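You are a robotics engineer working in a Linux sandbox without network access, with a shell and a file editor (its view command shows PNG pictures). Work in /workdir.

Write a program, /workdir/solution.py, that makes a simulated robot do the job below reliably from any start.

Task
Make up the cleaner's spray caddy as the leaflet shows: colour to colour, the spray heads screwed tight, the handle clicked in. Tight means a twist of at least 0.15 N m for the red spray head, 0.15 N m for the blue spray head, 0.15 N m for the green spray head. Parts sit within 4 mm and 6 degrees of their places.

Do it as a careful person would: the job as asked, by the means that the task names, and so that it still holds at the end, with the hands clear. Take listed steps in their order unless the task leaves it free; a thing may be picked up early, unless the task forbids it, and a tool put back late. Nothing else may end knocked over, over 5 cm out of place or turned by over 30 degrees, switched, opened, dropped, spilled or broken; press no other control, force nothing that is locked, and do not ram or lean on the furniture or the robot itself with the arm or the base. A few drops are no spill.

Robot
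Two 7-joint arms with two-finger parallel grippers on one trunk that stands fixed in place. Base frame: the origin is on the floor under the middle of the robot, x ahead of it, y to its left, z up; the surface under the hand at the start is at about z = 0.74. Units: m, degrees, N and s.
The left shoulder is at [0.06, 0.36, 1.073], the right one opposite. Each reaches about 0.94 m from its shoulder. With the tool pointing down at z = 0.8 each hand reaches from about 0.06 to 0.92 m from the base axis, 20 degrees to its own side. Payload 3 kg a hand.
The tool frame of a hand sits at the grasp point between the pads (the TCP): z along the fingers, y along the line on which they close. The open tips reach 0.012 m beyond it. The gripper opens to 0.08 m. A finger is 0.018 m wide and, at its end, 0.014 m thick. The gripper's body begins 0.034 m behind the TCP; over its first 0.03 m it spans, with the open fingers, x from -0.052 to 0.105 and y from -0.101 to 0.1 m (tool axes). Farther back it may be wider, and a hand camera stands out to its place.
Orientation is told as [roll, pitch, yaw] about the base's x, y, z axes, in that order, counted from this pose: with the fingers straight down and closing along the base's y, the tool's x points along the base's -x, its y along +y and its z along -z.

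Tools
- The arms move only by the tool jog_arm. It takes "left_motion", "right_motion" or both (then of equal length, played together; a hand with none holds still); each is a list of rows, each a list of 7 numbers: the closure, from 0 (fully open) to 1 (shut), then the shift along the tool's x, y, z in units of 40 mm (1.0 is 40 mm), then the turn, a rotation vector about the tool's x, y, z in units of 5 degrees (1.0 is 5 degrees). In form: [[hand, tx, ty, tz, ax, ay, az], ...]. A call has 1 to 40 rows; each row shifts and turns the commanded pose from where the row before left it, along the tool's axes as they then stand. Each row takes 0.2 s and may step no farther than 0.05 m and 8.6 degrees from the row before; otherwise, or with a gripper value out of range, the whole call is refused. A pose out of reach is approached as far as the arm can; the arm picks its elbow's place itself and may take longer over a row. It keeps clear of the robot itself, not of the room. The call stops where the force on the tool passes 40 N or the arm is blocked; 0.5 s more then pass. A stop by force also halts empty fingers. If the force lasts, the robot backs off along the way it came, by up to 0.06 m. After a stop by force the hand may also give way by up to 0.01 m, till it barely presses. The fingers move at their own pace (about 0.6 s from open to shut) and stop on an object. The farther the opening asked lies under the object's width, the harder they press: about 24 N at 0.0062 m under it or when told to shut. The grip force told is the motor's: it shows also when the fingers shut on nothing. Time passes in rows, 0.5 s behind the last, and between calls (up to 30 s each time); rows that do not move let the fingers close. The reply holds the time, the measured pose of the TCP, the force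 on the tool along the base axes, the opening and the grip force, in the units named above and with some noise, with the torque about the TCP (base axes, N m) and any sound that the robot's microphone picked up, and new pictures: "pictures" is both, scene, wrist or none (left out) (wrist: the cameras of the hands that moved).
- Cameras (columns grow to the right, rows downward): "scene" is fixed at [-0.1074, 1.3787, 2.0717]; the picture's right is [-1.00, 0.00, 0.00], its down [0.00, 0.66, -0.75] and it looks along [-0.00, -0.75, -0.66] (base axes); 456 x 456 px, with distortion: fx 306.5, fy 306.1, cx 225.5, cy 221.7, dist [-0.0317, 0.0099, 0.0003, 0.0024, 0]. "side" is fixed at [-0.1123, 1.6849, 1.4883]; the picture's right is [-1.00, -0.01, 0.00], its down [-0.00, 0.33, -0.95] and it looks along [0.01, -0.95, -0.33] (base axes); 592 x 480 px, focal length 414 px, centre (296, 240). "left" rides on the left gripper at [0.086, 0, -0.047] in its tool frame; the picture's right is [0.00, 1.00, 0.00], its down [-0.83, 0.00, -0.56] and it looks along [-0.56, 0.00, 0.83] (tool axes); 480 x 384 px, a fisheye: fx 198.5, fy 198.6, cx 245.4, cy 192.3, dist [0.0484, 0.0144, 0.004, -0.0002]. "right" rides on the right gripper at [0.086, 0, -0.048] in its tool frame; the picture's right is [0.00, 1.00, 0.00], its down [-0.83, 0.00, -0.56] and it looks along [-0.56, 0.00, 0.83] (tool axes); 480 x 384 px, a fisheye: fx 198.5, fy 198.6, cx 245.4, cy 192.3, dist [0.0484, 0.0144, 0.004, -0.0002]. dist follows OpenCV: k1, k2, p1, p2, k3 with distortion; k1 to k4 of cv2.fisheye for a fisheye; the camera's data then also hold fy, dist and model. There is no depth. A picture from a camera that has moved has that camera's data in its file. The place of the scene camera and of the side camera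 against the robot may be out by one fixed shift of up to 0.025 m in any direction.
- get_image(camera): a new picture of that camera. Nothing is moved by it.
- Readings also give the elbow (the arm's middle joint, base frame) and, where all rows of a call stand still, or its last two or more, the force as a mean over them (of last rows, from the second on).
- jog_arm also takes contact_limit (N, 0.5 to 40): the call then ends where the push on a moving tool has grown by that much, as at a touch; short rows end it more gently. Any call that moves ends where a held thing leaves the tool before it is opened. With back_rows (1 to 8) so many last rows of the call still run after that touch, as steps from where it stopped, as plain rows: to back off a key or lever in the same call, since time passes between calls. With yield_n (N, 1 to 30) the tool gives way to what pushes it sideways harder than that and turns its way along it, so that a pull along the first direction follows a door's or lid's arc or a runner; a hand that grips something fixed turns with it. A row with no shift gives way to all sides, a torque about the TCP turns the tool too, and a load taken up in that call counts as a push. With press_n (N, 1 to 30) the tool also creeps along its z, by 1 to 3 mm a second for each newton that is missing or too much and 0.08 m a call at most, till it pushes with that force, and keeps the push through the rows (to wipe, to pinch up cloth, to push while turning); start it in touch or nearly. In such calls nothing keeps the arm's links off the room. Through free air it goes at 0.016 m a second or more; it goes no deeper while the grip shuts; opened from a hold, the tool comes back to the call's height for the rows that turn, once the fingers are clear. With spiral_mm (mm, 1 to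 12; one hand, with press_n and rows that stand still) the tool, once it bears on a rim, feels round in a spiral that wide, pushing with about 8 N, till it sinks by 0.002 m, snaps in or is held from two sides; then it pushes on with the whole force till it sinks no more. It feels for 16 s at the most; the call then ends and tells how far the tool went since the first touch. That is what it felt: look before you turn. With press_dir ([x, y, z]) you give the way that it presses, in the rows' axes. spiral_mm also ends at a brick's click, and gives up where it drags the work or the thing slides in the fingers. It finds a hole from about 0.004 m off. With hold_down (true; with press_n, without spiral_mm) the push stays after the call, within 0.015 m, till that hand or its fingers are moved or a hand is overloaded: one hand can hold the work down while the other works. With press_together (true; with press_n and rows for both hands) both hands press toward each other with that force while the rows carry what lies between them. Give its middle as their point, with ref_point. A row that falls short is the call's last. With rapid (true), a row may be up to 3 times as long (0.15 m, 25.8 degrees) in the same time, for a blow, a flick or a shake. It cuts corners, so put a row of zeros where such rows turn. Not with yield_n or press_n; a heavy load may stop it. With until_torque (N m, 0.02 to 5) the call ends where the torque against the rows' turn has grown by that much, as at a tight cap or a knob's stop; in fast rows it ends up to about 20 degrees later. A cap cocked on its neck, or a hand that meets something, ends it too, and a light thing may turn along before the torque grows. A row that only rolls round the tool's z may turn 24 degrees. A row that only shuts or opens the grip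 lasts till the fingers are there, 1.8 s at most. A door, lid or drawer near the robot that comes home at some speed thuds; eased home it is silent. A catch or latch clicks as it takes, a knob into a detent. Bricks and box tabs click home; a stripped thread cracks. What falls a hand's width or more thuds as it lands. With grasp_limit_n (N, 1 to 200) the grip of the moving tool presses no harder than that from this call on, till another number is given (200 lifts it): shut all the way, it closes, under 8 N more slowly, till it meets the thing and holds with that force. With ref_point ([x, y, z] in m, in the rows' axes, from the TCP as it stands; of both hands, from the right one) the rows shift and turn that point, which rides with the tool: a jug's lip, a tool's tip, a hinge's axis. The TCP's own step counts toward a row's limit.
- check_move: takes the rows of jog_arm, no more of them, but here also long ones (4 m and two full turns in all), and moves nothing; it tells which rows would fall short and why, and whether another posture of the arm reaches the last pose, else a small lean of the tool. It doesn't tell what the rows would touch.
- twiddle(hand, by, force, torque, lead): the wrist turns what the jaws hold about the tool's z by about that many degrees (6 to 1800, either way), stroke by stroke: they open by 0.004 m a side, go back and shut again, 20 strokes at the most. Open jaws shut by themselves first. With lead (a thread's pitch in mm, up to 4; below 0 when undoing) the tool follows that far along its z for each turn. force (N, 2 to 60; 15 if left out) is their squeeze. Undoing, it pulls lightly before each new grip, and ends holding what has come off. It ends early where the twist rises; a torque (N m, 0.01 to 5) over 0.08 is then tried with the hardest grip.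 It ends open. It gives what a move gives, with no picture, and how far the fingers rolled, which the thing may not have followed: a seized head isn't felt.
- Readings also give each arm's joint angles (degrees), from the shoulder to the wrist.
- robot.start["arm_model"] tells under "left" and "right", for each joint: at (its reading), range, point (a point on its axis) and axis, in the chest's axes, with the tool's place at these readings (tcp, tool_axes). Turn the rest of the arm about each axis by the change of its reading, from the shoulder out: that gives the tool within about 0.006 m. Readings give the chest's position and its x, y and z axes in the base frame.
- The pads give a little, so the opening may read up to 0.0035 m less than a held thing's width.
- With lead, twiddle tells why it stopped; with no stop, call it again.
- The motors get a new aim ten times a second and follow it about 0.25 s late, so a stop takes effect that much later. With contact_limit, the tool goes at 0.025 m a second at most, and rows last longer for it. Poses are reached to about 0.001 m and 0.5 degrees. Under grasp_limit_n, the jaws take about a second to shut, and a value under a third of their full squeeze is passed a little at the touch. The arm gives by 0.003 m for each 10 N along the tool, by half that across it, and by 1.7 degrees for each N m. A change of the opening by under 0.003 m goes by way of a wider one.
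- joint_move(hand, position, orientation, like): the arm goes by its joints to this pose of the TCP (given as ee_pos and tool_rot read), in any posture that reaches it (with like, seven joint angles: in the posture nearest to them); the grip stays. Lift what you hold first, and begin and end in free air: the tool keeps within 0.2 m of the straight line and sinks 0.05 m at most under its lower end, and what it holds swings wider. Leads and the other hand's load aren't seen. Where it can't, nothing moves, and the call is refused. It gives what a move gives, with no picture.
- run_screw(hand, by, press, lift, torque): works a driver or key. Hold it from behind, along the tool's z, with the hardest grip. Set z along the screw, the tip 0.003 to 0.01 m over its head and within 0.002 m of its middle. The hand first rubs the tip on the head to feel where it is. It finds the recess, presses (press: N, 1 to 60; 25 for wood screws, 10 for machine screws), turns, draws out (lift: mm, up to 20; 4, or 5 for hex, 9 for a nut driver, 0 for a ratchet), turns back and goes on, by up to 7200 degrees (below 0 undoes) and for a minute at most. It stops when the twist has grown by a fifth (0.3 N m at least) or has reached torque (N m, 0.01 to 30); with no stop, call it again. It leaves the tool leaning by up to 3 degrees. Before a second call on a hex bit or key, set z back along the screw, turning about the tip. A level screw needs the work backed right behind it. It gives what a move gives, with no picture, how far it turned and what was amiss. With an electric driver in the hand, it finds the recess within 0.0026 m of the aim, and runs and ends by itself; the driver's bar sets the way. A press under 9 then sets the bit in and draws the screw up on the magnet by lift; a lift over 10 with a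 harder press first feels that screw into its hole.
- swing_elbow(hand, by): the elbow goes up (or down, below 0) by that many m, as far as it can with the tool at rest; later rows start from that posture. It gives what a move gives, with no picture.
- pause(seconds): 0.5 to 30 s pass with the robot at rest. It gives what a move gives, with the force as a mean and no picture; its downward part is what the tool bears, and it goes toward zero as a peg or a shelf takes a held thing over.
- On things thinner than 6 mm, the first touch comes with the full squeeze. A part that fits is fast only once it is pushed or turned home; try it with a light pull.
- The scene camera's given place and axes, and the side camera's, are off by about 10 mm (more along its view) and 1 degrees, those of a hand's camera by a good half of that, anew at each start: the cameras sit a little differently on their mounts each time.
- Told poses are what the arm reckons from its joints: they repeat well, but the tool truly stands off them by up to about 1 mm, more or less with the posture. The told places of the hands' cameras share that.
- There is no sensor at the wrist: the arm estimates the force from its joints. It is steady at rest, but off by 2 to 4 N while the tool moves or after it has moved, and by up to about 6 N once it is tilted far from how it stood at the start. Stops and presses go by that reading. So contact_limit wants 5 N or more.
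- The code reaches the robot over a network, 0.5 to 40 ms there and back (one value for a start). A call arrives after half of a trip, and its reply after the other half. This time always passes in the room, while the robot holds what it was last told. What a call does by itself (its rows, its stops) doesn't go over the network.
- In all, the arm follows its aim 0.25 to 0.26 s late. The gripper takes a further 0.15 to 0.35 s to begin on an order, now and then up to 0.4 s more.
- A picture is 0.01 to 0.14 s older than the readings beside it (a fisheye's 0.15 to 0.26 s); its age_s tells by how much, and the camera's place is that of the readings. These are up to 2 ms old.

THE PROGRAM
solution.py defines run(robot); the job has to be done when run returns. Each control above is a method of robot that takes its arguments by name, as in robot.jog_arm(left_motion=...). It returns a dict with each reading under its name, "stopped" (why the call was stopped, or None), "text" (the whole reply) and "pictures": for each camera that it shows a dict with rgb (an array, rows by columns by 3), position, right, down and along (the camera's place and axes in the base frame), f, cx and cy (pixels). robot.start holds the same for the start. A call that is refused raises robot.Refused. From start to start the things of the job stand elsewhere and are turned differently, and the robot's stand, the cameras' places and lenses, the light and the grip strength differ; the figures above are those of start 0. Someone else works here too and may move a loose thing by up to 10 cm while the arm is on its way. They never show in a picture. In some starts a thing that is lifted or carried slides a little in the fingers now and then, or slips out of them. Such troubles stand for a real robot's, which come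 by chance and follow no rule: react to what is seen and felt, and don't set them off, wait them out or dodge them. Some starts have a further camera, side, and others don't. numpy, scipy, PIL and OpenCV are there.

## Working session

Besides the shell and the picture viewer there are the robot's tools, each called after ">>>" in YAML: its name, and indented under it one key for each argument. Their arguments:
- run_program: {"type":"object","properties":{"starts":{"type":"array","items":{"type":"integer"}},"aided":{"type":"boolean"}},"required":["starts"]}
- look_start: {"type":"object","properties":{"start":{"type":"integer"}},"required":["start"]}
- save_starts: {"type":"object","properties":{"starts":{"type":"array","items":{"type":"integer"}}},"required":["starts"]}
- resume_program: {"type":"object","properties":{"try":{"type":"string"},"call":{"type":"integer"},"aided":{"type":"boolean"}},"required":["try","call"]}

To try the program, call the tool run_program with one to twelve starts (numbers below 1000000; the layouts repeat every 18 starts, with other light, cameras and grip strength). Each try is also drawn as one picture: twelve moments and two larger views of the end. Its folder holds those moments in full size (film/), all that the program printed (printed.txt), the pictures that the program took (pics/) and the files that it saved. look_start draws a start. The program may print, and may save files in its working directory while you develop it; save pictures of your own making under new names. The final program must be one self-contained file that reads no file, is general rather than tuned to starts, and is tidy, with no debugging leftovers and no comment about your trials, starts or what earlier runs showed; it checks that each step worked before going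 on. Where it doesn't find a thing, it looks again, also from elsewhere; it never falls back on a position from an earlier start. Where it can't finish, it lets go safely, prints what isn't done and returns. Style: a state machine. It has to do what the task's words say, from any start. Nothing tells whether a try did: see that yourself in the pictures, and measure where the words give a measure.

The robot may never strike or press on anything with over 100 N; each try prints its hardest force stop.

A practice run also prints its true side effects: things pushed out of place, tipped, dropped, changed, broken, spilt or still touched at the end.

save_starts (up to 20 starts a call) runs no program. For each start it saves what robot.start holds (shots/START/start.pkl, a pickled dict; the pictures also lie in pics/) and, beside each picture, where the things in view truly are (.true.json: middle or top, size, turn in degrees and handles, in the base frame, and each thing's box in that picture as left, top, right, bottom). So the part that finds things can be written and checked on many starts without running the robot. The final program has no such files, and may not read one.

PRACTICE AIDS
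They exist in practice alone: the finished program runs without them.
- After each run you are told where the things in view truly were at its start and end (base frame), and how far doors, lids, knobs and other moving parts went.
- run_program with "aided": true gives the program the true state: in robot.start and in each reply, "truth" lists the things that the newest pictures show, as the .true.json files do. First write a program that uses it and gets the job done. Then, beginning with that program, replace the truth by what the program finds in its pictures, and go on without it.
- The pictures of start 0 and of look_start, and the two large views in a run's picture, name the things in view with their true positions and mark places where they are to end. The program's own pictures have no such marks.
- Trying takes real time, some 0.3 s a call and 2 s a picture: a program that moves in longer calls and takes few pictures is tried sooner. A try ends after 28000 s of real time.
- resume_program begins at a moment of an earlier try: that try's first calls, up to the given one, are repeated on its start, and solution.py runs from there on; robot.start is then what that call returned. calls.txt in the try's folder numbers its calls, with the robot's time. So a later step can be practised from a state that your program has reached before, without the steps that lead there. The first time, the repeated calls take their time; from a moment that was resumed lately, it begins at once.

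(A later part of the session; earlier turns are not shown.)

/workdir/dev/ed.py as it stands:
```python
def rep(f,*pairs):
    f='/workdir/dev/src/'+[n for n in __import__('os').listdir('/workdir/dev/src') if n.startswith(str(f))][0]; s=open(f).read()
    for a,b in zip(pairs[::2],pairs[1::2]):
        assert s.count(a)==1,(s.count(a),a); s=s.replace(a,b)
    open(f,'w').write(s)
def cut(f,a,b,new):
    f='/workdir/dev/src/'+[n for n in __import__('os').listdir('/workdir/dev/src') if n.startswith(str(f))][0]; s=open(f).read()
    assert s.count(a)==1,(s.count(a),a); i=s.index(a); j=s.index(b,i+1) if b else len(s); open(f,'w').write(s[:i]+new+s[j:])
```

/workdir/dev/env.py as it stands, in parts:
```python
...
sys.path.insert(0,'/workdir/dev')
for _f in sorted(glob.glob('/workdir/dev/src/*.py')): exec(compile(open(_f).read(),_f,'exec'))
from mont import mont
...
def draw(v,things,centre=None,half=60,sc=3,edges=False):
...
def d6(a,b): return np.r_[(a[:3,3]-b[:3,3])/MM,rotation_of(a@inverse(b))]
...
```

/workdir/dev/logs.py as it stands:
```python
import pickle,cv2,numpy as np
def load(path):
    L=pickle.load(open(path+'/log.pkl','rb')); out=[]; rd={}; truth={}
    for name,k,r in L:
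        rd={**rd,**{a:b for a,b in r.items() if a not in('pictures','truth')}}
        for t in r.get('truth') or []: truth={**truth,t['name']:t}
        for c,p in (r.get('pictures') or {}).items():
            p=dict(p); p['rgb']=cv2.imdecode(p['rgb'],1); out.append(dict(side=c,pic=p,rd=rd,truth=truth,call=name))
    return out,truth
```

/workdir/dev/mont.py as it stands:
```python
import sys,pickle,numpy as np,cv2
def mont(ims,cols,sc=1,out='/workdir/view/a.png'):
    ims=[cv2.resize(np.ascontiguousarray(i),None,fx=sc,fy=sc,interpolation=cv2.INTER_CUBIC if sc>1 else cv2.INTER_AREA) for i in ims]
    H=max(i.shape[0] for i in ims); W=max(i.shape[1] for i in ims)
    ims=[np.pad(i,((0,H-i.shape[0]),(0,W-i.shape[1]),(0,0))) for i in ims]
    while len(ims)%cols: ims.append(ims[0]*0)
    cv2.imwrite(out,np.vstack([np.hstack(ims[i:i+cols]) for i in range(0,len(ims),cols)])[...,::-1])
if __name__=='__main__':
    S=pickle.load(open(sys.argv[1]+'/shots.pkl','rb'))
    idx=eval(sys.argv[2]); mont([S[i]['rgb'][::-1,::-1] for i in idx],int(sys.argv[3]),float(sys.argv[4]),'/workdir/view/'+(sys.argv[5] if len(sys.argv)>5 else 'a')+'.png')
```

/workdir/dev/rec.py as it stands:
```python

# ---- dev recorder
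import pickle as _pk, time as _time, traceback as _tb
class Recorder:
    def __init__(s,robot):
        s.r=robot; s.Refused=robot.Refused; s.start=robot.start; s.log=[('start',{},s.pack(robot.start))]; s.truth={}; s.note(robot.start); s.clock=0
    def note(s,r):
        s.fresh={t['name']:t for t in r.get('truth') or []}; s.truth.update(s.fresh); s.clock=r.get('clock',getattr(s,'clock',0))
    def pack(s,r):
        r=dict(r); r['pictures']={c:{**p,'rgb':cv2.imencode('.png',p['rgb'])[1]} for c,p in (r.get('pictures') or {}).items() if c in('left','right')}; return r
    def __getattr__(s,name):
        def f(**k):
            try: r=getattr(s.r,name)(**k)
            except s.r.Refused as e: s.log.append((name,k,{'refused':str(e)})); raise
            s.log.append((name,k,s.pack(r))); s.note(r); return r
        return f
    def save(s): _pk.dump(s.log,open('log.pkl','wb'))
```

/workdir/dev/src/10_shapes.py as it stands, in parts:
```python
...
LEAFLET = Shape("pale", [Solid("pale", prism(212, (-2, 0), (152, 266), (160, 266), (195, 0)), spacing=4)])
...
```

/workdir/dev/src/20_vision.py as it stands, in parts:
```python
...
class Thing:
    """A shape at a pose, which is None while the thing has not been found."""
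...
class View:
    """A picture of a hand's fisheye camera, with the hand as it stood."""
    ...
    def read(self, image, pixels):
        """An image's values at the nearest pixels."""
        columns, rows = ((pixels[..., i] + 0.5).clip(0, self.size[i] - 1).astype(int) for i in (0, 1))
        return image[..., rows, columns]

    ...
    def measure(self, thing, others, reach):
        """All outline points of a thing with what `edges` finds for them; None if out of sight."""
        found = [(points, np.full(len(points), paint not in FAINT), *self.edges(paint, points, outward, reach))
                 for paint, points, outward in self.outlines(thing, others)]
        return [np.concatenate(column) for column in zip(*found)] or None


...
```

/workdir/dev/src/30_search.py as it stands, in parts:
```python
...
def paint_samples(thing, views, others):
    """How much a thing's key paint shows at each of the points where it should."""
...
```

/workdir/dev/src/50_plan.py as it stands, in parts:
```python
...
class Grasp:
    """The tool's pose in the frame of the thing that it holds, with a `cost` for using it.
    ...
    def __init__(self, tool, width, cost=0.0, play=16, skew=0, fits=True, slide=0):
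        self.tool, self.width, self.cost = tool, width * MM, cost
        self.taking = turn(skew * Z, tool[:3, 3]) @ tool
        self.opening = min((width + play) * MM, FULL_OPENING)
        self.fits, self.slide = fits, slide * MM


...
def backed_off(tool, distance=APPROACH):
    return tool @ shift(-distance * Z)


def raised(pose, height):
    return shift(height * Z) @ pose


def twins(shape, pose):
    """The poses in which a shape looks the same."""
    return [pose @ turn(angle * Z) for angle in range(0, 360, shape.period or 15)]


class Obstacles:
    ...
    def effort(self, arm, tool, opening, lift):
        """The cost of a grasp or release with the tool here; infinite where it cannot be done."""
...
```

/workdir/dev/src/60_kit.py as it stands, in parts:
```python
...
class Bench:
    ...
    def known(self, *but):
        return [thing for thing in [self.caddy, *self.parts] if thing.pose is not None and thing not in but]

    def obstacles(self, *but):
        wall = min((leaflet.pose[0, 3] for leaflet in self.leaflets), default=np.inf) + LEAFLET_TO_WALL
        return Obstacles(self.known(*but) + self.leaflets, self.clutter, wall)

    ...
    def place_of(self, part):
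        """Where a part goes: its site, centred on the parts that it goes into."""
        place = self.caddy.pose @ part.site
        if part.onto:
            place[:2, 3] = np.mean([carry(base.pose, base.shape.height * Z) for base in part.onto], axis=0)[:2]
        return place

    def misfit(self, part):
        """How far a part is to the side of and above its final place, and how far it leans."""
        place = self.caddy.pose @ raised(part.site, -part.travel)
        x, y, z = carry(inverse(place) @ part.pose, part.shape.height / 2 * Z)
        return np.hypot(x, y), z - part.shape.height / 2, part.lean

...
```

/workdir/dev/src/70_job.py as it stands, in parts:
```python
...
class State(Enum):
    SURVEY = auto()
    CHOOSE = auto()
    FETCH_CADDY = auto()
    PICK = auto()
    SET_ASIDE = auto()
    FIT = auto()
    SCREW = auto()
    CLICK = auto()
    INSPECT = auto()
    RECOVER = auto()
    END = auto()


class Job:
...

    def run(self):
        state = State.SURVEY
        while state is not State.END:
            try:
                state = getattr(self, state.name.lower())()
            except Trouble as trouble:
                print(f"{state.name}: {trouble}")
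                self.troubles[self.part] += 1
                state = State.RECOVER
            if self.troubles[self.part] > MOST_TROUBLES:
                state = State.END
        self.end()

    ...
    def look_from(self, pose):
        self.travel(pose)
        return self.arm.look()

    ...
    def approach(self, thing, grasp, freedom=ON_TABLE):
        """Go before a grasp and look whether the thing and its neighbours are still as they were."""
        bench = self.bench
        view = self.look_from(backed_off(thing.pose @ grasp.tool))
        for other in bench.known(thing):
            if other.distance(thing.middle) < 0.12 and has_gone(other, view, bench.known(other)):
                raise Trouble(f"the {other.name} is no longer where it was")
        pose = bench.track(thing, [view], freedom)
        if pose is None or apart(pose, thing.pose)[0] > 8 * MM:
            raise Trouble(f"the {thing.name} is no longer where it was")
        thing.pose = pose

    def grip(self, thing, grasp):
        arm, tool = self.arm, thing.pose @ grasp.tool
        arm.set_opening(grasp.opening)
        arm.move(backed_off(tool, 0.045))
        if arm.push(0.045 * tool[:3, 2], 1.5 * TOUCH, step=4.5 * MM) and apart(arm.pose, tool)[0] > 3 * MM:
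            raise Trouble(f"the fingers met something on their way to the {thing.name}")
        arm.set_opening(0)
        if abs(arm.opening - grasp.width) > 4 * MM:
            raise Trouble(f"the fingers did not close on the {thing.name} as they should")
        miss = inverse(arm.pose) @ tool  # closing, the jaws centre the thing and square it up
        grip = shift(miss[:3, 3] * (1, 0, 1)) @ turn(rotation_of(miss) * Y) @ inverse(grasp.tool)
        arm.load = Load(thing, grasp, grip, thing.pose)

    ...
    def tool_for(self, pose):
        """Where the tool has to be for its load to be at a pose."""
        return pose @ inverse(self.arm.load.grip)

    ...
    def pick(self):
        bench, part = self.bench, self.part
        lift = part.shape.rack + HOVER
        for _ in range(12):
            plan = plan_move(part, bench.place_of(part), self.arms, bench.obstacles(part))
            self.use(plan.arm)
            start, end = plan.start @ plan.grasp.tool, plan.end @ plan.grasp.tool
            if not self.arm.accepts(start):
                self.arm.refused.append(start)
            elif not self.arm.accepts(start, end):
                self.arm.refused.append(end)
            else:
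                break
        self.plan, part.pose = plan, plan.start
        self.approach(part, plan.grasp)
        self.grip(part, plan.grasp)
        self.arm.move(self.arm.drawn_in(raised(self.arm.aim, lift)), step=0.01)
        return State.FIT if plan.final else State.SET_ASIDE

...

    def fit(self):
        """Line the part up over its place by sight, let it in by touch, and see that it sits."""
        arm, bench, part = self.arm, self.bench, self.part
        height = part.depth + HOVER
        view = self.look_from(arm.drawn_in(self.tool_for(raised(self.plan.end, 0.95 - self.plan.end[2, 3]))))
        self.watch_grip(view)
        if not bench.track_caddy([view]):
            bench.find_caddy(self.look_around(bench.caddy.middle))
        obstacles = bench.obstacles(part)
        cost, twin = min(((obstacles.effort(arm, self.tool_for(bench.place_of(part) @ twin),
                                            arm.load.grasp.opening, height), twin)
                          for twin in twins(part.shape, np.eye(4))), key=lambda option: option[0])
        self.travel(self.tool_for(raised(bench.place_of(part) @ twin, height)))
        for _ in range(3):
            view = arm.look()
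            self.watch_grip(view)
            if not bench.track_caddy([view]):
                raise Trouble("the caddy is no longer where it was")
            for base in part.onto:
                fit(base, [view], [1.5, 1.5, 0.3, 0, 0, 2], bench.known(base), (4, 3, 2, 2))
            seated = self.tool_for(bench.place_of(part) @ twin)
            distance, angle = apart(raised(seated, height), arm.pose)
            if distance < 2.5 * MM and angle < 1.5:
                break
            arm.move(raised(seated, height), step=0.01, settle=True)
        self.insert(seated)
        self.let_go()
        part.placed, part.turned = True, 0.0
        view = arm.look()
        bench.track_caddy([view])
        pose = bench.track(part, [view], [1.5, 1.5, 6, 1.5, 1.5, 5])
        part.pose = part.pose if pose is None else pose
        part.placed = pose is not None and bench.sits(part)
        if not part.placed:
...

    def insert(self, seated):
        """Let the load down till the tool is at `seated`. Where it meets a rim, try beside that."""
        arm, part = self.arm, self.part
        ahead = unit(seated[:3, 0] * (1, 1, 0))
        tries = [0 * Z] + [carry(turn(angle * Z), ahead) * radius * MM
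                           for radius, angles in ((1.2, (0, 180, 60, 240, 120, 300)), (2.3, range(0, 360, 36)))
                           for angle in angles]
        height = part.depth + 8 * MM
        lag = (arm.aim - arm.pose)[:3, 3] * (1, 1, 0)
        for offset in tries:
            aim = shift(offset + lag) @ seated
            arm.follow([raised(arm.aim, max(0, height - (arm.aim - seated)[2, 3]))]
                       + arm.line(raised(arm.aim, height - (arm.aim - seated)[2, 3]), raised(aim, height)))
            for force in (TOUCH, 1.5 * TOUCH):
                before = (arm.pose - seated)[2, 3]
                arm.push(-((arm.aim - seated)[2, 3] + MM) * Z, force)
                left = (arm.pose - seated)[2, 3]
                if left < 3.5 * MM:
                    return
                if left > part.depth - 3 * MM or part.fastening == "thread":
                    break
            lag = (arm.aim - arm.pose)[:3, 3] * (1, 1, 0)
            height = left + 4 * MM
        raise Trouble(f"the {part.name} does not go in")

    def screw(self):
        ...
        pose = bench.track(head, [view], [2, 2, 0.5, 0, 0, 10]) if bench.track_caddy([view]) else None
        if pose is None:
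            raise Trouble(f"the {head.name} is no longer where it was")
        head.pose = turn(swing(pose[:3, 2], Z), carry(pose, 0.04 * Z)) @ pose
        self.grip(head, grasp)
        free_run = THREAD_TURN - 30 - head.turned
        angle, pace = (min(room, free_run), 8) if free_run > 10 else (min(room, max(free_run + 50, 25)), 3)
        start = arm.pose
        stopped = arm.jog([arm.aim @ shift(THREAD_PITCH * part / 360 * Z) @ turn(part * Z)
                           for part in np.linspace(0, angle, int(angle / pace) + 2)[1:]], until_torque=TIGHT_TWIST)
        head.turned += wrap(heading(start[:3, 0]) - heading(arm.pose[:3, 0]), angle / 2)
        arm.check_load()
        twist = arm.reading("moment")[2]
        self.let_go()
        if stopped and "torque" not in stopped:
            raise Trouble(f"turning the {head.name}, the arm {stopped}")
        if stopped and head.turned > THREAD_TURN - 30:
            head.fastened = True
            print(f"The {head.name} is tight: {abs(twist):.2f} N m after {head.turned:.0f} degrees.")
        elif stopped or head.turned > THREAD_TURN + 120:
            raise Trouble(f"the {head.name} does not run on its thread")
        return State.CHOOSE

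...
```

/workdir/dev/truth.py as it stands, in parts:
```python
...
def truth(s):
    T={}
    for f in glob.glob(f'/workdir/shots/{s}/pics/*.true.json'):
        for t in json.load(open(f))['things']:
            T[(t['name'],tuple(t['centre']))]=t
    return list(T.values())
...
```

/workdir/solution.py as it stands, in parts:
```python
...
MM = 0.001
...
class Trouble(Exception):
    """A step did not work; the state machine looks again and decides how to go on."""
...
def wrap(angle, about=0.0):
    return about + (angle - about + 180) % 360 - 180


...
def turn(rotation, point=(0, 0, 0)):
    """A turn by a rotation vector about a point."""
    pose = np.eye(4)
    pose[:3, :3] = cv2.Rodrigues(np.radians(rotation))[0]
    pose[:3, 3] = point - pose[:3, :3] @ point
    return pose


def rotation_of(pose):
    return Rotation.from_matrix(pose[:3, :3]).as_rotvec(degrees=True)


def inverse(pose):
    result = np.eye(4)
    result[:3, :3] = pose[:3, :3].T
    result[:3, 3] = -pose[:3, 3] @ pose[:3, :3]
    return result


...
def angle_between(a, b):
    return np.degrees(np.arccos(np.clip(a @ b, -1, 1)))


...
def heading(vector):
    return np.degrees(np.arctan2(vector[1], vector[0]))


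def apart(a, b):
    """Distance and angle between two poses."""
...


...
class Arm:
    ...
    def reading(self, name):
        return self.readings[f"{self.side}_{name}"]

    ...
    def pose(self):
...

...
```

```bash
cd /workdir/dev; python3 - <<'EOF'
from ed import *
rep(70,'    FIT = auto()','    PUT_IN = auto()',
'view = self.look_from(backed_off(thing.pose @ grasp.tool))\n        for other','view = self.look_from(backed_off(thing.pose @ grasp.taking))\n        for other',
'arm, tool = self.arm, thing.pose @ grasp.tool','arm, tool = self.arm, thing.pose @ grasp.taking',
'if abs(arm.opening - grasp.width) > 4 * MM:','if not -4 * MM < arm.opening - grasp.width < (4 + 0.4 * abs(grasp.skew)) * MM:',
'return State.FIT if plan.final','return State.PUT_IN if plan.final','                return State.FIT','                return State.PUT_IN',
'def fit(self):','def put_in(self):',
'''        cost, twin = min(((obstacles.effort(arm, self.tool_for(bench.place_of(part) @ twin),
                                            arm.load.grasp.opening, height), twin)
                          for twin in twins(part.shape, np.eye(4))), key=lambda option: option[0])
''','''        grasp = arm.load.grasp
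        cost, twin = min(((obstacles.effort(arm, self.tool_for(raised(bench.place_of(part), grasp.slide) @ twin),
                                            grasp.opening, height - grasp.slide), twin)
                          for twin in twins(part.shape, np.eye(4))), key=lambda option: option[0])
        if cost == np.inf:
            raise Trouble(f"the {part.name} cannot be put in as it is held now")
''','self.insert(seated)','self.insert(raised(seated, grasp.slide), part.depth - grasp.slide)',
'def insert(self, seated):','def insert(self, seated, depth):','height = part.depth + 8 * MM','height = depth + 8 * MM',
'                before = (arm.pose - seated)[2, 3]\n','','left > part.depth - 3','left > depth - 3',
'''THREAD_PITCH * part / 360 * Z) @ turn(part * Z)
                           for part in''','''THREAD_PITCH * some / 360 * Z) @ turn(some * Z)
                           for some in''','twist = arm.reading("moment")[2]','moment = arm.reading("moment")[2]','abs(twist)','abs(moment)')
rep(50,'self.fits, self.slide = fits, slide * MM','self.skew, self.fits, self.slide = skew, fits, slide * MM')
EOF
cat > hooks.py <<'EOF'

# ---- dev hooks
_NAME={'handle':'black carrying handle','squeegee':'small yellow squeegee','brush':'keyboard brush','caddy':'spray caddy'}
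_tn=lambda n: _NAME.get(n,n.replace('bottle','label bottle'))
_DEV=[]; _SNAP={}
def dlog(*a): _DEV.append(' '.join(str(np.round(x,1)) if isinstance(x,np.ndarray) else f'{x:.3f}' if isinstance(x,float) else str(x) for x in a))
def snapshot(job):
    b=job.bench; P=b.parts; gi=lambda t,g:(t.grasps if t in P else CADDY_GRASPS)
    def gd(g): return dict(vars(g))
    pl=job.plan
    return dict(arms=[dict(mount=a.mount,aim=a.aim,closure=a.closure,refused=list(a.refused),load=a.load and (a.load.thing.name,gd(a.load.grasp),a.load.grip,a.load.origin)) for a in job.arms],
      arm=job.arms.index(job.arm),caddy=b.caddy.pose,parts=[{k:v for k,v in vars(p).items() if k in('pose','placed','fastened','turned','sure')} for p in P],leaflets=[l.pose for l in b.leaflets],clutter=b.clutter,
      part=job.part and P.index(job.part),plan=pl and (pl.cost,job.arms.index(pl.arm),gd(pl.grasp),pl.start,pl.end,pl.final),calibrated=job.calibrated,rd={k:v for k,v in job.arm.readings.items() if k not in('pictures','truth')})
def restore(job,s):
    b=job.bench; P=b.parts; b.caddy.pose=s['caddy']; b.clutter=s['clutter']; b.leaflets=[Thing('leaflet',LEAFLET,l) for l in s['leaflets']]
    def G(d): g=Grasp.__new__(Grasp); vars(g).update(d); return g
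    for p,d in zip(P,s['parts']): vars(p).update(d)
    for a,d in zip(job.arms,s['arms']):
        vars(a).update(d); l=d['load']
        if l: a.load=Load([t for t in [b.caddy,*P] if t.name==l[0]][0],G(l[1]),l[2],l[3])
    job.arm=job.arms[s['arm']]; job.part=None if s['part'] is None else P[s['part']]; pl=s['plan']; job.plan=pl and Plan(pl[0],job.arms[pl[1]],G(pl[2]),*pl[3:]); job.calibrated=s['calibrated']
def _err(R,t):
    u=R.truth.get(_tn(t.name))
    if not u or t.pose is None: return ''
    return f"{t.name} err {np.round((t.middle-u['centre'])/MM,1)} tilt {t.lean:.1f}/{u['tilt']} yaw {heading(t.pose[:3,0]):.1f}/{wrap(u['yaw']-90*('head' in t.name)):.1f} foot {u['foot_top_z'][0]}"
def hook(job,R):
    def wrap_state(n,f):
        def g():
            _SNAP[len(R.log)-1,n]=snapshot(job); t0=_time.process_time()
            if n!='choose': dlog(f'[{len(R.log)-1} {R.clock}s] {n.upper()}',job.part and job.part.name)
            try: return f()
            except Trouble as e: dlog(f'  !! [{len(R.log)-1}]',e); raise
            finally:
                if n=='pick' and job.plan: pl=job.plan; dlog('  plan',pl.arm.side,f'cost {pl.cost:.1f} w {pl.grasp.width/MM:.0f} skew {pl.grasp.skew} lean {angle_between((pl.start@pl.grasp.tool)[:3,2],-Z):.0f} final {pl.final} opening {job.arm.opening}')
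                if n in('survey','inspect'):
                    for t in job.bench.known():
                        if _err(R,t): dlog('  ',_err(R,t))
                elif n!='choose' and job.part and _err(R,job.part): dlog('  ',_err(R,job.part))
        return g
    for s in State:
        n=s.name.lower()
        if n!='end': setattr(job,n,wrap_state(n,getattr(job,n)))
    wg=job.watch_grip
    def watch(view):
        g=job.arm.load.grip; r=wg(view); d=job.arm.load.grip@inverse(g); dlog(f'  grip [{len(R.log)-1}]',d[:3,3]/MM,rotation_of(d),_err(R,job.arm.load.thing)); return r
    job.watch_grip=watch
    for a in job.arms:
        def push(offset,force,*r,_p=a.push,_a=a,**k):
            p0=_a.pose; res=_p(offset,force,*r,**k); dlog(f'  push [{len(R.log)-1}] {np.linalg.norm(offset)/MM:.1f} went {apart(p0,_a.pose)[0]/MM:.1f} hit {res} z {_a.pose[2,3]:.4f} F',_a.reading('ft_force')); return res
        a.push=push
def run(robot):
    R=Recorder(robot); t0=_time.time(); first=State.SURVEY
    if _RESUME: R.start={**_RESUME[1]['rd'],**R.start}
    job=Job(R)
    if _RESUME: restore(job,_RESUME[1]); first=State[_RESUME[0].upper()]
    hook(job,R)
    try: _MAIN(job,R) if '_MAIN' in globals() else job.run(first)
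    except Exception: print(_tb.format_exc()[-700:]); dlog(_tb.format_exc())
    for i,(n,k,r) in enumerate(R.log):
        if r.get('sound') or r.get('sounds'): dlog('sound',i,r.get('sound') or r.get('sounds'))
    dlog('calls',len(R.log),'clock',R.clock,'real',round(_time.time()-t0))
    R.save(); open('dev.txt','w').write('\n'.join(_DEV)+'\n'); _pk.dump(_SNAP,open('snap.pkl','wb'))
EOF
cat > build.py <<'EOF'
"""build.py final | dev [RUNDIR CALL STATE] [-x extra.py]"""
import sys,glob,pickle,base64,zlib
a=sys.argv[1:]; extra=''
if '-x' in a: i=a.index('-x'); extra=open(a[i+1]).read(); a=a[:i]
src='\n\n\n'.join(open(f).read().strip('\n') for f in sorted(glob.glob('/workdir/dev/src/*.py')))+'\n'
if a[0]=='dev':
    src+=open('/workdir/dev/rec.py').read()+open('/workdir/dev/hooks.py').read()
    if len(a)>1:
        s=pickle.load(open(f'/workdir/runs/{a[1]}/snap.pkl','rb'))[int(a[2]),a[3]]
        src+=f"\nimport base64 as _b,zlib as _z\n_RESUME=_pk.loads(_z.decompress(_b.b64decode({base64.b64encode(zlib.compress(pickle.dumps((a[3],s))))!r})))\n"
    else: src+='\n_RESUME=None\n'
    src+=extra
compile(src,'s','exec'); open('/workdir/solution.py','w').write(src)
EOF
python3 - <<'EOF'
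from ed import *
rep(70,'''    def run(self):
        state = State.SURVEY
''','''    def run(self, state=State.SURVEY):
''')
EOF
python3 build.py dev
```

```text
(no output)
```

>>> run_program:
  starts: [13,10]
  aided: true

```text
start 13: the program ran to its end; ended at 372 s after 203 calls; force stops 0; side effects: none; picture: runs/013_start13/film.png
truly, at the start (base frame, m): spray caddy middle [0.613, -0.14, 0.761], turned -93.0 degrees; red label bottle middle [0.762, -0.189, 0.806], turned 135.0 degrees; red refill middle [0.673, -0.375, 0.803], turned -90.0 degrees; blue label bottle middle [0.442, -0.022, 0.806], turned 147.0 degrees; blue refill middle [0.543, -0.375, 0.803], turned -90.0 degrees; green label bottle middle [0.476, -0.127, 0.806], turned -147.0 degrees; green refill middle [0.608, -0.375, 0.803], turned -90.0 degrees; keyboard brush middle [0.738, -0.375, 0.81], turned -90.0 degrees; small yellow squeegee middle [0.75, -0.46, 0.801], turned 0.0 degrees; red spray head middle [0.432, 0.211, 0.769], turned 63.0 degrees; blue spray head middle [0.797, 0.203, 0.769], turned 69.0 degrees; green spray head middle [0.41, 0.09, 0.769], turned -24.0 degrees; black carrying handle middle [0.595, -0.46, 0.817], turned 0.0 degrees
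truly, at the end (base frame, m): spray caddy middle [0.613, -0.14, 0.761], turned -93.0 degrees; red label bottle middle [0.578, -0.027, 0.812], turned 87.0 degrees; red refill middle [0.578, -0.027, 0.837], turned 22.0 degrees; blue label bottle middle [0.573, -0.138, 0.812], turned -92.0 degrees; blue refill middle [0.572, -0.138, 0.837], turned -173.0 degrees; green label bottle middle [0.568, -0.248, 0.812], turned 178.0 degrees; green refill middle [0.568, -0.248, 0.837], turned 43.0 degrees; keyboard brush middle [0.738, -0.375, 0.81], turned -90.0 degrees; small yellow squeegee middle [0.75, -0.46, 0.801], turned 0.0 degrees; red spray head middle [0.581, -0.014, 0.899], turned 166.0 degrees; blue spray head middle [0.797, 0.203, 0.769], turned 69.0 degrees; green spray head middle [0.41, 0.09, 0.769], turned -24.0 degrees; black carrying handle middle [0.595, -0.46, 0.817], turned 0.0 degrees; thumb nut middle [0.575, 0.29, 0.748], turned 90.0 degrees; thumb nut middle [0.635, 0.29, 0.748], turned 90.0 degrees; yellow network insert middle [0.695, 0.29, 0.755], turned -90.0 degrees
The red bottle is in.
The blue bottle is in.
The green bottle is in.
The red refill is in.
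The blue refill is in.
The green refill is in.
The red spray head is in.
SCREW: turning the red spray head, the arm a pose was out of reach
SURVEY: the left arm did not get there: a pose was out of reach
SURVEY: the left arm did not get there: a pose was out of reach
SURVEY: the left arm did not get there: a pose was out of reach
SURVEY: the left arm did not get there: a pose was out of reach
SURVEY: the left arm did not get there: a pose was out of reach
SURVEY: the left arm did not get there: a pose was out of reach
SURVEY: the left arm did not get there: a pose was out of reach
END: the left arm did not get there: a pose was out of reach
Not done: red spray head, blue spray head, green spray head, handle, squeegee, brush.

start 10: the program ran to its end; ended at 812 s after 424 calls; force stops 0; side effects: none; picture: runs/013_start10/film.png
truly, at the start (base frame, m): spray caddy middle [0.625, -0.024, 0.761], turned 177.0 degrees; red label bottle middle [0.686, 0.119, 0.806], turned 46.0 degrees; red refill middle [0.723, -0.175, 0.803], turned -90.0 degrees; blue label bottle middle [0.85, 0.437, 0.806], turned 4.0 degrees; blue refill middle [0.593, -0.175, 0.803], turned -90.0 degrees; green label bottle middle [0.519, 0.26, 0.806], turned -131.0 degrees; green refill middle [0.658, -0.175, 0.803], turned -90.0 degrees; keyboard brush middle [0.788, -0.175, 0.81], turned -90.0 degrees; small yellow squeegee middle [0.8, -0.26, 0.801], turned 0.0 degrees; red spray head middle [0.514, 0.143, 0.769], turned -106.0 degrees; blue spray head middle [0.776, 0.215, 0.769], turned 45.0 degrees; green spray head middle [0.641, 0.411, 0.769], turned -49.0 degrees; black carrying handle middle [0.645, -0.26, 0.817], turned 0.0 degrees
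truly, at the end (base frame, m): spray caddy middle [0.625, -0.024, 0.761], turned 177.0 degrees; red label bottle middle [0.737, 0.011, 0.812], turned -93.0 degrees; red refill middle [0.738, 0.012, 0.837], turned 48.0 degrees; blue label bottle middle [0.627, 0.017, 0.812], turned -4.0 degrees; blue refill middle [0.593, -0.175, 0.803], turned -90.0 degrees; green label bottle middle [0.517, 0.023, 0.812], turned 177.0 degrees; green refill middle [0.658, -0.175, 0.803], turned -90.0 degrees; keyboard brush middle [0.788, -0.175, 0.81], turned -90.0 degrees; small yellow squeegee middle [0.8, -0.26, 0.801], turned 0.0 degrees; red spray head middle [0.514, 0.143, 0.769], turned -106.0 degrees; blue spray head middle [0.776, 0.215, 0.769], turned 45.0 degrees; green spray head middle [0.641, 0.411, 0.769], turned -49.0 degrees; black carrying handle middle [0.645, -0.26, 0.817], turned 0.0 degrees; white charger middle [0.64, 0.57, 0.775], turned 0.0 degrees; thumb nut middle [0.625, 0.49, 0.748], turned 90.0 degrees
The red bottle is in.
The blue bottle is in.
The green bottle is in.
PUT_IN: the red refill is not seen to sit in its place
SURVEY: the red refill is not to be seen
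SURVEY: the red refill is not to be seen
SURVEY: the red refill is not to be seen
SURVEY: the red refill is not to be seen
SURVEY: the red refill is not to be seen
SURVEY: the red refill is not to be seen
SURVEY: the red refill is not to be seen
Not done: red refill, blue refill, green refill, red spray head, blue spray head, green spray head, handle, squeegee, brush.
```

```bash
cd /workdir
cat > dev/tx.py <<'EOF'
import sys,pickle,numpy as np
L=pickle.load(open(f'/workdir/runs/{sys.argv[1]}/log.pkl','rb'))
for i in eval(sys.argv[2]):
    n,k,r=L[i]; side='left' if 'left_motion' in k else 'right' if 'right_motion' in k else None
    ex={a:b for a,b in r.items() if not a.startswith(('left_','right_','chest')) and a not in('text','truth','pictures','taken') and b}
    if not side: print(i,n,k,ex); continue
    m=np.array(k[side+'_motion'])
    print(i,n[:3],side[0],len(m),'c',m[-1,0].round(2),(m[:,1:].sum(0)*[40,40,40,5,5,5]).round(1).tolist(),{a:b for a,b in k.items() if 'motion' not in a} or '',*[r.get(side+'_'+q) for q in('ee_pos','tool_rot','ft_force','moment','gripper_width')+(('joint angles',) if len(sys.argv)>3 else ())],[b if len(a)>20 else (a,b) for a,b in ex.items() if a!='clock'])
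EOF
cut -c1-190 runs/013_start13/dev.txt | head -90; python3 dev/tx.py 013_start13 "range(170,192)" j
```

```text
[0 0s] SURVEY None
   caddy err [-0.7 -0.2  0.1] tilt 0.0/0 yaw -92.8/-93.0 foot 0.74
   red bottle err [-0.6 -0.6  0.6] tilt 0.0/0 yaw 45.1/135.0 foot 0.74
   blue bottle err [-0.2 -0.7  0.8] tilt 0.0/0 yaw 57.0/147.0 foot 0.74
   green bottle err [-1.1  0.1  0.8] tilt 0.0/0 yaw 33.1/-147.0 foot 0.74
   red refill err [-1.8 -0.1  1. ] tilt 0.4/0 yaw 19.5/-90.0 foot 0.745
   blue refill err [-1.9 -0.3  0.4] tilt 0.7/0 yaw 4.6/-90.0 foot 0.745
   green refill err [-1.4 -0.2  0.8] tilt 0.3/0 yaw 12.8/-90.0 foot 0.745
   red spray head err [-0.7 -0.4 -0. ] tilt 0.0/0 yaw -27.2/-27.0 foot 0.74
   blue spray head err [ 0.1 -1.1 -0. ] tilt 0.0/0 yaw -21.1/-21.0 foot 0.74
   green spray head err [-0.5 -0.7  0. ] tilt 0.0/0 yaw -114.6/-114.0 foot 0.74
   handle err [-1.3 -0.6 -0.2] tilt 0.3/0 yaw 179.9/0.0 foot 0.745
   squeegee err [-1.3  0.3  1. ] tilt 0.2/0 yaw -0.2/0.0 foot 0.745
   brush err [-1.9 -0.3  0.7] tilt 0.4/0 yaw 18.4/-90.0 foot 0.745
[42 70.2s] PICK red bottle
  push [49] 45.0 went 44.8 hit False z 0.8452 F [-0.1, -0.1, -0.3]
  plan right cost 1.7 w 52 skew 0 lean 0 final True opening 0.0515
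   red bottle err [ 0.  -0.2  0. ] tilt 0.1/0 yaw 135.1/135.0 foot 0.765
[51 99.1s] PUT_IN red bottle
  grip [53] [-1.1  0.4 -1.1] [ 0.4  0.2 -0. ] red bottle err [-1.7 -1.   0.7] tilt 0.4/0 yaw -92.9/-93.0 foot 0.951
  grip [55] [ 1.9  0.1 -0. ] [-0.1 -0.2  0.1] red bottle err [-0.6 -0.4  1.1] tilt 0.4/0 yaw 87.5/88.0 foot 0.808
  grip [57] [0.2 0.2 0.3] [ 0.  0. -0.] red bottle err [-0.9 -0.6  0.7] tilt 0.4/0 yaw 87.5/88.0 foot 0.808
  push [59] 45.0 went 46.0 hit False z 0.8507 F [-0.1, -0.7, 0.8]
   red bottle err [-0.6 -0.2  1.8] tilt 0.2/0 yaw 87.4/87.0 foot 0.746
[62 121.8s] PICK blue bottle
  push [68] 45.0 went 44.7 hit False z 0.8441 F [-1.7, 0.1, 0.9]
  plan right cost 1.7 w 52 skew 0 lean 0 final True opening 0.0515
   blue bottle err [-0.5 -0.6  0.5] tilt 0.1/0 yaw 57.2/147.0 foot 0.765
[70 132.2s] PUT_IN blue bottle
  grip [72] [-1.1  1.3 -0.8] [ 0.3 -0.2  0.4] blue bottle err [-1.7 -0.   1. ] tilt 0.4/0 yaw 177.0/-93.0 foot 0.951
  grip [74] [ 0.4  0.2 -0.2] [-0.1 -0.  -0.1] blue bottle err [-2.1 -0.4  1.5] tilt 0.3/0 yaw 177.5/-92.0 foot 0.808
  push [76] 45.0 went 44.5 hit False z 0.8501 F [-2.1, -0.2, 2.9]
   blue bottle err [-1.6  0.1  1.4] tilt 0.1/0 yaw 177.5/-92.0 foot 0.746
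[79 150.0s] PICK green bottle
  push [85] 45.0 went 45.5 hit False z 0.8436 F [-1.2, -0.5, -0.5]
  plan right cost 1.5 w 52 skew 0 lean 0 final True opening 0.0515
   green bottle err [-0.7 -0.1  0. ] tilt 0.1/0 yaw -146.6/-146.0 foot 0.764
[87 160.0s] PUT_IN green bottle
  grip [89] [ 0.7  1.3 -0.9] [ 0.4 -0.2  0. ] green bottle err [-1. -0.  1.] tilt 0.6/0 yaw 177.5/178.0 foot 0.95
  grip [91] [ 0.7  0.3 -0.1] [-0.  -0.  -0.1] green bottle err [-1.6 -0.5  1.2] tilt 0.3/0 yaw 177.6/178.0 foot 0.806
  push [93] 45.0 went 43.6 hit False z 0.8497 F [-2.6, -0.6, 3.9]
   green bottle err [-1.6 -0.1  1.5] tilt 0.2/0 yaw 177.3/178.0 foot 0.746
[96 176.6s] PICK red refill
  push [103] 45.0 went 44.9 hit False z 0.8621 F [-1.5, -1.0, 0.3]
  plan right cost 2.6 w 11 skew 0 lean 0 final True opening 0.0106
   red refill err [-1.1 -0.3  0.6] tilt 0.2/0 yaw 110.3/-90.0 foot 0.828
[105 191.4s] PUT_IN red refill
  grip [107] [-0.6  1.   0.4] [ 0.1 -0.2 -0. ] red refill err [-0.9 -0.7  0.9] tilt 0.2/0 yaw 147.3/-53.0 foot 0.948
  grip [109] [-1.1  0.4 -0.5] [0.1 0.2 0. ] red refill err [-1.1 -0.5  0.6] tilt 0.2/0 yaw -138.0/22.0 foot 0.902
  grip [111] [ 0.8  0.1 -0.1] [ 0. -1.  0.] red refill err [-1.1 -0.4  1.7] tilt 0.8/0 yaw -138.0/22.0 foot 0.902
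  push [114] 109.0 went 106.8 hit True z 0.8960 F [-0.7, -1.1, 1.7]
   red refill err [-1.2 -0.7  1.2] tilt 0.3/0 yaw -137.5/22.0 foot 0.779
[117 217.7s] PICK blue refill
  push [123] 45.0 went 44.4 hit False z 0.8624 F [-0.8, -0.6, 0.0]
  plan right cost 2.3 w 11 skew 0 lean 1 final True opening 0.0106
   blue refill err [ 0.  -1.3  0.1] tilt 0.6/0 yaw 4.7/-90.0 foot 0.828
[125 234.1s] PUT_IN blue refill
  grip [127] [ 0.9  0.  -0.9] [ 0.2  0.1 -0. ] blue refill err [-0.3 -1.   0.7] tilt 0.0/0 yaw 42.1/-53.0 foot 0.95
  grip [129] [-1.7  0.2 -0.3] [0.1 0.4 0. ] blue refill err [-1.6 -0.8  1.7] tilt 0.6/1 yaw -78.1/-173.0 foot 0.903
  grip [131] [-0.1  0.1  0.2] [0.  0.2 0. ] blue refill err [-1.3 -1.2  0.7] tilt 0.2/0 yaw -77.6/-173.0 foot 0.903
  push [134] 109.0 went 106.8 hit False z 0.8965 F [-1.8, -0.3, 5.1]
   blue refill err [-0.9 -1.   1.6] tilt 0.3/0 yaw -77.8/-173.0 foot 0.779
[137 264.5s] PICK green refill
  push [143] 45.0 went 45.5 hit False z 0.8610 F [-0.2, -1.0, 0.1]
  plan right cost 2.3 w 11 skew 0 lean 0 final True opening 0.0109
   green refill err [-0.7 -0.7  1. ] tilt 0.3/1 yaw 13.6/-90.0 foot 0.828
[145 282.0s] PUT_IN green refill
  grip [147] [ 0.1 -0.2  0.9] [-0.3  0.2 -0. ] green refill err [-0.  -1.3  0.2] tilt 0.3/1 yaw 26.7/-77.0 foot 0.948
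  grip [149] [ 0.1  0.7 -1. ] [-0.7 -0.2 -0. ] green refill err [-0.5  0.6  1.4] tilt 0.8/1 yaw 147.0/43.0 foot 0.903
  push [152] 109.0 went 106.9 hit True z 0.8956 F [-0.7, 0.5, 0.1]
   green refill err [-1.3 -0.1  0.3] tilt 0.1/0 yaw 146.9/43.0 foot 0.779
[155 306.7s] PICK red spray head
  push [163] 45.0 went 45.3 hit False z 0.7904 F [-1.5, -0.2, -0.1]
  plan left cost 1.6 w 24 skew 0 lean 0 final True opening 0.0235
   red spray head err [ 1.1 -0.5 -0.2] tilt 0.1/0 yaw -26.9/-27.0 foot 0.765
[165 321.8s] PUT_IN red spray head
  grip [167] [-1.1  0.4  0.1] [-0.  -0.3  0.2] red spray head err [-1.8 -1.5 -0. ] tilt 0.4/0 yaw -169.7/-169.0 foot 0.952
  grip [169] [ 0.3  0.1 -0.2] [-0.3 -0.1  0.1] red spray head err [-2. -1.  0.] tilt 0.3/0 yaw -169.7/-169.0 foot 0.922
  push [171] 33.0 went 26.3 hit True z 0.9294 F [-0.5, 0.7, 0.5]
  push [173] 12.9 went 2.3 hit True z 0.9311 F [0.3, 0.5, -0.1]
  push [175] 14.6 went 14.3 hit False z 0.9213 F [-1.0, -0.7, 0.5]
   red spray head err [-1.3 -1.3  0.1] tilt 0.5/0 yaw -169.5/-169.0 foot 0.871
[178 342.9s] SCREW red spray head
  push [182] 45.0 went 45.1 hit False z 0.9196 F [0.2, 0.4, 0.0]
  !! [186] turning the red spray head, the arm a pose was out of reach
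   red spray head err [ 1.3  1.1 -0.6] tilt 0.7/0 yaw 76.1/76.0 foot 0.87
[186 357.0s] RECOVER red spray head
   red spray head err [ 1.3  1.1 -0.6] tilt 0.7/0 yaw 76.1/76.0 foot 0.87
[188 359.7s] SURVEY red spray head
  !! [190] the left arm did not get there: a pose was out of reach
170 jog l 2 c 1.0 [-1.3, 0.3, 17.3, 0.3, 0.1, -0.1]  [0.5794, -0.0278, 0.9557] [-0.1, 0.2, -169.4] [-1.2, 0.9, -0.1] [-0.06, -0.08, 0.07] 0.0235 [-9.6, 37.2, 54.7, 101.3, -35.0, 60.1, -111.4] [[110.0, -250.0]]
171 jog l 17 c 1.0 [-0.2, 0.2, 33.0, 0.0, 0.0, 0.0] {'contact_limit': 7} [0.5796, -0.028, 0.9294] [-0.1, 0.2, -169.4] [-0.5, 0.7, 0.5] [0.16, -0.15, 0.12] 0.0235 [-8.2, 39.2, 52.7, 101.9, -36.8, 57.7, -110.4] [('stopped', "stopped in row 17 (left hand): the force on the tool changed by as much as was asked; the commanded pose now lies on the row's line, as far along as the tool got"), [110.0, -250.0], "the force on the tool changed by as much as was asked; the commanded pose now lies on the row's line, as far along as the tool got"]
172 jog l 2 c 1.0 [1.1, 0.3, -4.0, 0.0, 0.0, 0.0]  [0.581, -0.0281, 0.9334] [-0.1, 0.2, -169.4] [-1.0, 0.3, -0.6] [0.08, -0.11, -0.03] 0.0235 [-8.3, 39.1, 52.8, 101.5, -36.5, 58.2, -110.7] [[110.0, -250.0]]
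173 jog l 7 c 1.0 [-0.1, 0.1, 12.9, 0.0, 0.0, 0.0] {'contact_limit': 7} [0.5811, -0.0282, 0.9311] [-0.1, 0.2, -169.4] [0.3, 0.5, -0.1] [0.02, 0.09, 0.11] 0.0235 [-8.2, 39.2, 52.6, 101.6, -36.6, 58.0, -110.6] [('stopped', "stopped in row 5 (left hand): the force on the tool changed by as much as was asked; the commanded pose now lies on the row's line, as far along as the tool got"), [110.0, -250.0], "the force on the tool changed by as much as was asked; the commanded pose now lies on the row's line, as far along as the tool got"]
174 jog l 2 c 1.0 [-2.7, -0.2, -4.0, 0.0, 0.0, 0.0]  [0.5783, -0.0278, 0.9356] [-0.1, 0.2, -169.4] [-0.2, 0.7, 0.1] [0.1, 0.06, 0.02] 0.0235 [-8.5, 38.5, 53.1, 102.1, -36.2, 58.1, -110.6] [[110.0, -250.0]]
175 jog l 8 c 1.0 [-0.1, 0.1, 14.6, 0.0, 0.0, 0.0] {'contact_limit': 7} [0.5783, -0.0284, 0.9213] [-0.1, 0.1, -169.4] [-1.0, -0.7, 0.5] [0.13, 0.02, 0.1] 0.0235 [-7.8, 39.7, 52.0, 102.3, -37.2, 56.9, -110.1] [[110.0, -250.0]]
176 jog l 3 c 0.5 [0.0, 0.0, 0.0, 0.0, 0.0, 0.0]  [0.5783, -0.0283, 0.9204] [-0.1, 0.1, -169.4] [-0.6, -0.5, -0.3] [0.12, -0.07, 0.09] 0.0405 [-7.8, 39.7, 52.0, 102.3, -37.2, 56.8, -110.1] [[110.0, -250.0]]
177 jog l 7 c 0.5 [0.0, 0.0, -55.0, 0.0, 0.0, 0.0]  [0.5783, -0.0279, 0.9758] [-0.1, 0.1, -169.4] [-0.3, -0.7, -0.4] [0.24, -0.16, 0.17] 0.0405 [-10.0, 35.3, 55.4, 100.7, -32.9, 61.8, -112.5] [[110.0, -250.0]]
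178 get_image {'camera': 'left'} {}
179 jog l 6 c 0.5 [1.3, -0.8, 0.5, -0.4, -0.8, -0.0]  [0.5795, -0.0273, 0.975] [0.3, -0.5, -169.4] [-0.3, 0.1, 1.0] [0.07, -0.09, 0.14] 0.0405 [-10.3, 35.7, 55.6, 100.5, -32.5, 61.8, -113.0] [[110.0, -250.0]]
180 get_image {'camera': 'left'} {}
181 jog l 1 c 0.5 [-0.3, 0.1, 10.2, 0.1, 0.4, -0.0]  [0.5791, -0.0275, 0.9647] [-0.1, 0.1, -169.4] [-0.3, 0.2, 0.6] [0.33, 0.03, -0.04] 0.0405 [-9.5, 36.2, 54.6, 101.0, -33.6, 60.7, -112.2] [[110.0, -250.0]]
182 jog l 11 c 0.5 [0.0, 0.0, 45.0, 0.0, 0.0, 0.0] {'contact_limit': 10.5} [0.5788, -0.0273, 0.9196] [0.0, -0.2, -169.3] [0.2, 0.4, 0.0] [0.12, 0.13, 0.18] 0.0405 [-7.6, 39.6, 51.5, 102.4, -36.5, 56.5, -110.6] [[110.0, -250.0]]
183 jog l 3 c 1.0 [0.0, 0.0, 0.0, 0.0, 0.0, 0.0]  [0.5787, -0.0273, 0.9198] [0.0, -0.2, -169.3] [-0.4, 0.4, -0.2] [0.05, 0.12, 0.18] 0.0235 [-7.6, 39.5, 51.5, 102.4, -36.5, 56.5, -110.6] [[110.0, -250.0]]
184 jog l 29 c 1.0 [0.0, 0.0, 1.9, 0.0, 0.0, 232.0] {'until_torque': 0.4} [0.5788, -0.0275, 0.9186] [0.2, 0.5, 76.1] [-1.5, -1.3, 0.4] [0.04, 0.22, -0.08] 0.0235 [-23.5, 79.4, 88.7, 98.7, -79.2, 86.9, -209.1] ['row 15 (row 15: joint 7 at its end (1 is at the shoulder); short by 0.0 m and 6.0 degrees)', [0.0, -350.0]]
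185 jog l 3 c 0.5 [0.0, 0.0, 0.0, 0.0, 0.0, 0.0]  [0.5789, -0.0276, 0.9184] [0.3, 0.0, 76.1] [-0.6, 0.0, -0.1] [0.1, -0.01, -0.03] 0.0395 [-23.2, 79.1, 88.6, 98.4, -79.1, 87.2, -209.1] [[0.0, -350.0]]
186 jog l 7 c 0.5 [0.0, 0.0, -55.0, 0.0, 0.0, 0.0]  [0.5786, -0.0275, 0.9727] [0.2, 0.2, 76.2] [-0.3, -1.0, 0.1] [0.12, 0.07, 0.03] 0.0395 [-22.7, 81.4, 96.6, 96.6, -80.3, 95.5, -208.9] [[0.0, -350.0]]
187 jog l 3 c 0.31 [0.0, 0.0, 0.0, 0.0, 0.0, 0.0]  [0.5786, -0.0275, 0.9727] [0.2, 0.2, 76.2] [-0.4, -0.9, 0.2] [0.16, 0.06, 0.03] 0.0555 [-22.7, 81.4, 96.6, 96.6, -80.3, 95.5, -208.9] [[0.0, -350.0]]
188 jog l 3 c 0.31 [0.0, 0.0, -55.0, 0.0, 0.0, 0.0]  [0.5787, -0.0278, 1.0283] [0.2, 0.3, 76.2] [0.1, -0.9, 0.7] [0.31, 0.15, -0.04] 0.0555 [-19.7, 85.1, 106.0, 93.0, -83.7, 105.6, -209.0] [[0.0, -330.0]]
189 jog l 3 c 0.0 [0.0, 0.0, 0.0, 0.0, 0.0, 0.0]  [0.5787, -0.0272, 1.0281] [0.2, 0.2, 76.2] [-0.2, -0.6, 0.1] [0.17, 0.17, 0.02] 0.0795 [-19.8, 85.0, 106.0, 93.0, -83.6, 105.5, -209.0] [[0.0, -330.0]]
190 jog l 19 c 0.0 [-19.4, 351.1, 31.2, -10.9, 6.3, 116.0]  [0.5784, -0.026, 1.0282] [0.2, 0.3, 76.2] [0.8, -0.3, 0.5] [0.13, 0.18, 0.05] 0.0795 [-18.0, 91.4, 111.3, 93.4, -89.8, 111.2, -208.6] ['row 1 (row 1: joint 7 at its end (1 is at the shoulder); short by 0.029 m and 8.0 degrees)', [0.0, -320.0]]
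191 jog l 1 c 0.0 [0.0, 0.0, -11.8, 0.0, 0.0, 0.0]  [0.5782, -0.026, 1.0405] [0.3, 0.3, 76.2] [0.4, -0.5, -1.1] [0.23, 0.06, -0.06] 0.0795 [-17.5, 90.1, 111.8, 92.3, -88.8, 111.7, -208.8] [[0.0, -330.0]]
```

```bash
cd /workdir/dev; grep -n -A12 "PUT_IN red refill" ../runs/013_start10/dev.txt | cut -c1-170 | head -14
cat > replay.py <<'EOF'
from env import *
exec(open('/workdir/dev/rec.py').read()); exec(open('/workdir/dev/hooks.py').read())
class Done(Exception): pass
class Replay:
    class Refused(Exception): pass
    def __init__(s,run,call=0):
        s.L=pickle.load(open(f'/workdir/runs/{run}/log.pkl','rb')); s.S=pickle.load(open(f'/workdir/runs/{run}/snap.pkl','rb')); s.i=call; s.start=s.L[0][2]; s.stop=10**9
    def reply(s,i):
        r=dict(s.L[i][2]); r['pictures']={c:{**p,'rgb':cv2.imdecode(p['rgb'],1)} for c,p in (r.get('pictures') or {}).items()}; return r
    def rd(s,i):
        d={}
        for n,k,r in s.L[:i+1]: d.update(r)
        return d
    def truth(s,i): return {t['name']:t for n,k,r in s.L[:i+1] for t in r.get('truth') or []}
    def job(s,call,state=None):
        key=max((k for k in s.S if k[0]<=call and state in(None,k[1])),key=lambda k:(k[0],k[1]!='choose')); s.start={**s.L[0][2],**s.S[key]['rd']}; j=Job(s); restore(j,s.S[key]); s.i=key[0]; s.key=key; return j
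    def view(s,j,i):
        c=s.L[i][1]['camera']; a=j.arms[c=='right']; a.readings.update(s.rd(i)); return View(s.reply(i)['pictures'][c],a)
    def views(s,j,a,b): return [s.view(j,i) for i in range(a,min(b+1,len(s.L))) if s.L[i][0]=='get_image']
    def __getattr__(s,name):
        def f(**k):
            s.i+=1
            if s.i>s.stop or s.L[s.i][0]!=name: raise Done(s.i,name)
            return s.reply(s.i)
        return f
EOF
cat > d1.py <<'EOF'
from replay import *
R=Replay('013_start10'); k=[k for k in R.S if k[1]=='recover'][0]; j=R.job(k[0]); v=R.view(j,k[0]); p=j.part; b=j.bench; o=b.known(p)
t=p.at(p.pose); sh=fit(t,[v],[1.5,1.5,6,1.5,1.5,5],o,(10,7,5,3,2,2)); print(sh,len(v.measure(t,o,2)[0]),np.round(paint_samples(t,[v],o),1),d6(t.pose,p.pose),b.misfit(p)); 
mont([draw(v,[p]+o,p.middle+.05*Z,50,7),draw(v,[t]+o,p.middle+.05*Z,50,7)],2)
EOF
python3 d1.py
```

```text
46:[105 200.4s] PUT_IN red refill
47-  grip [107] [ 1.1 -0.7  0.2] [-0.4 -0.4  0. ] red refill err [ 0.2 -0.5  1.4] tilt 0.3/0 yaw 146.7/-56.0 foot 0.947
48-  grip [109] [-0.6  1.5  0.8] [ 0.1  1.3 -0. ] red refill err [ 1.7 -1.1  0.1] tilt 1.1/0 yaw -108.1/49.0 foot 0.902
49-  grip [111] [-1.   0.7  0.5] [ 0.2  0.8 -0. ] red refill err [ 1.5 -1.8 -0.5] tilt 0.8/1 yaw -108.1/49.0 foot 0.901
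50-  grip [113] [ 0.7 -0.2 -0.3] [ 0.2 -0.9 -0. ] red refill err [ 0.9 -1.8 -0.3] tilt 0.8/2 yaw -108.1/49.0 foot 0.902
51-  push [116] 109.0 went 107.5 hit False z 0.8969 F [-1.1, 0.2, 4.2]
52-  !! [119] the red refill is not seen to sit in its place
53-   red refill err [-7.7  0.1 -7.5] tilt 1.1/0 yaw -108.3/48.0 foot 0.779
54-[119 228.7s] RECOVER red refill
55-   red refill err [-7.7  0.1 -7.5] tilt 1.1/0 yaw -108.3/48.0 foot 0.779
56-[121 231.4s] SURVEY red refill
57-  !! [165] the red refill is not to be seen
58-   caddy err [ 0.8 -0.9  0.3] tilt 0.0/0 yaw 176.6/177.0 foot 0.74
0.5 20 [1.  1.  1.  1.  1.  1.  1.  1.  1.  1.  1.  1.  0.1 1.  1.  1.  1.  1.  1.  1.  1.  1. ] [ 0.04  0.23  0.17  0.06  0.14 -0.02] (np.float64(0.0029857954691195135), np.float64(-0.0068883473887289895), np.float64(1.1211199853109994))
```

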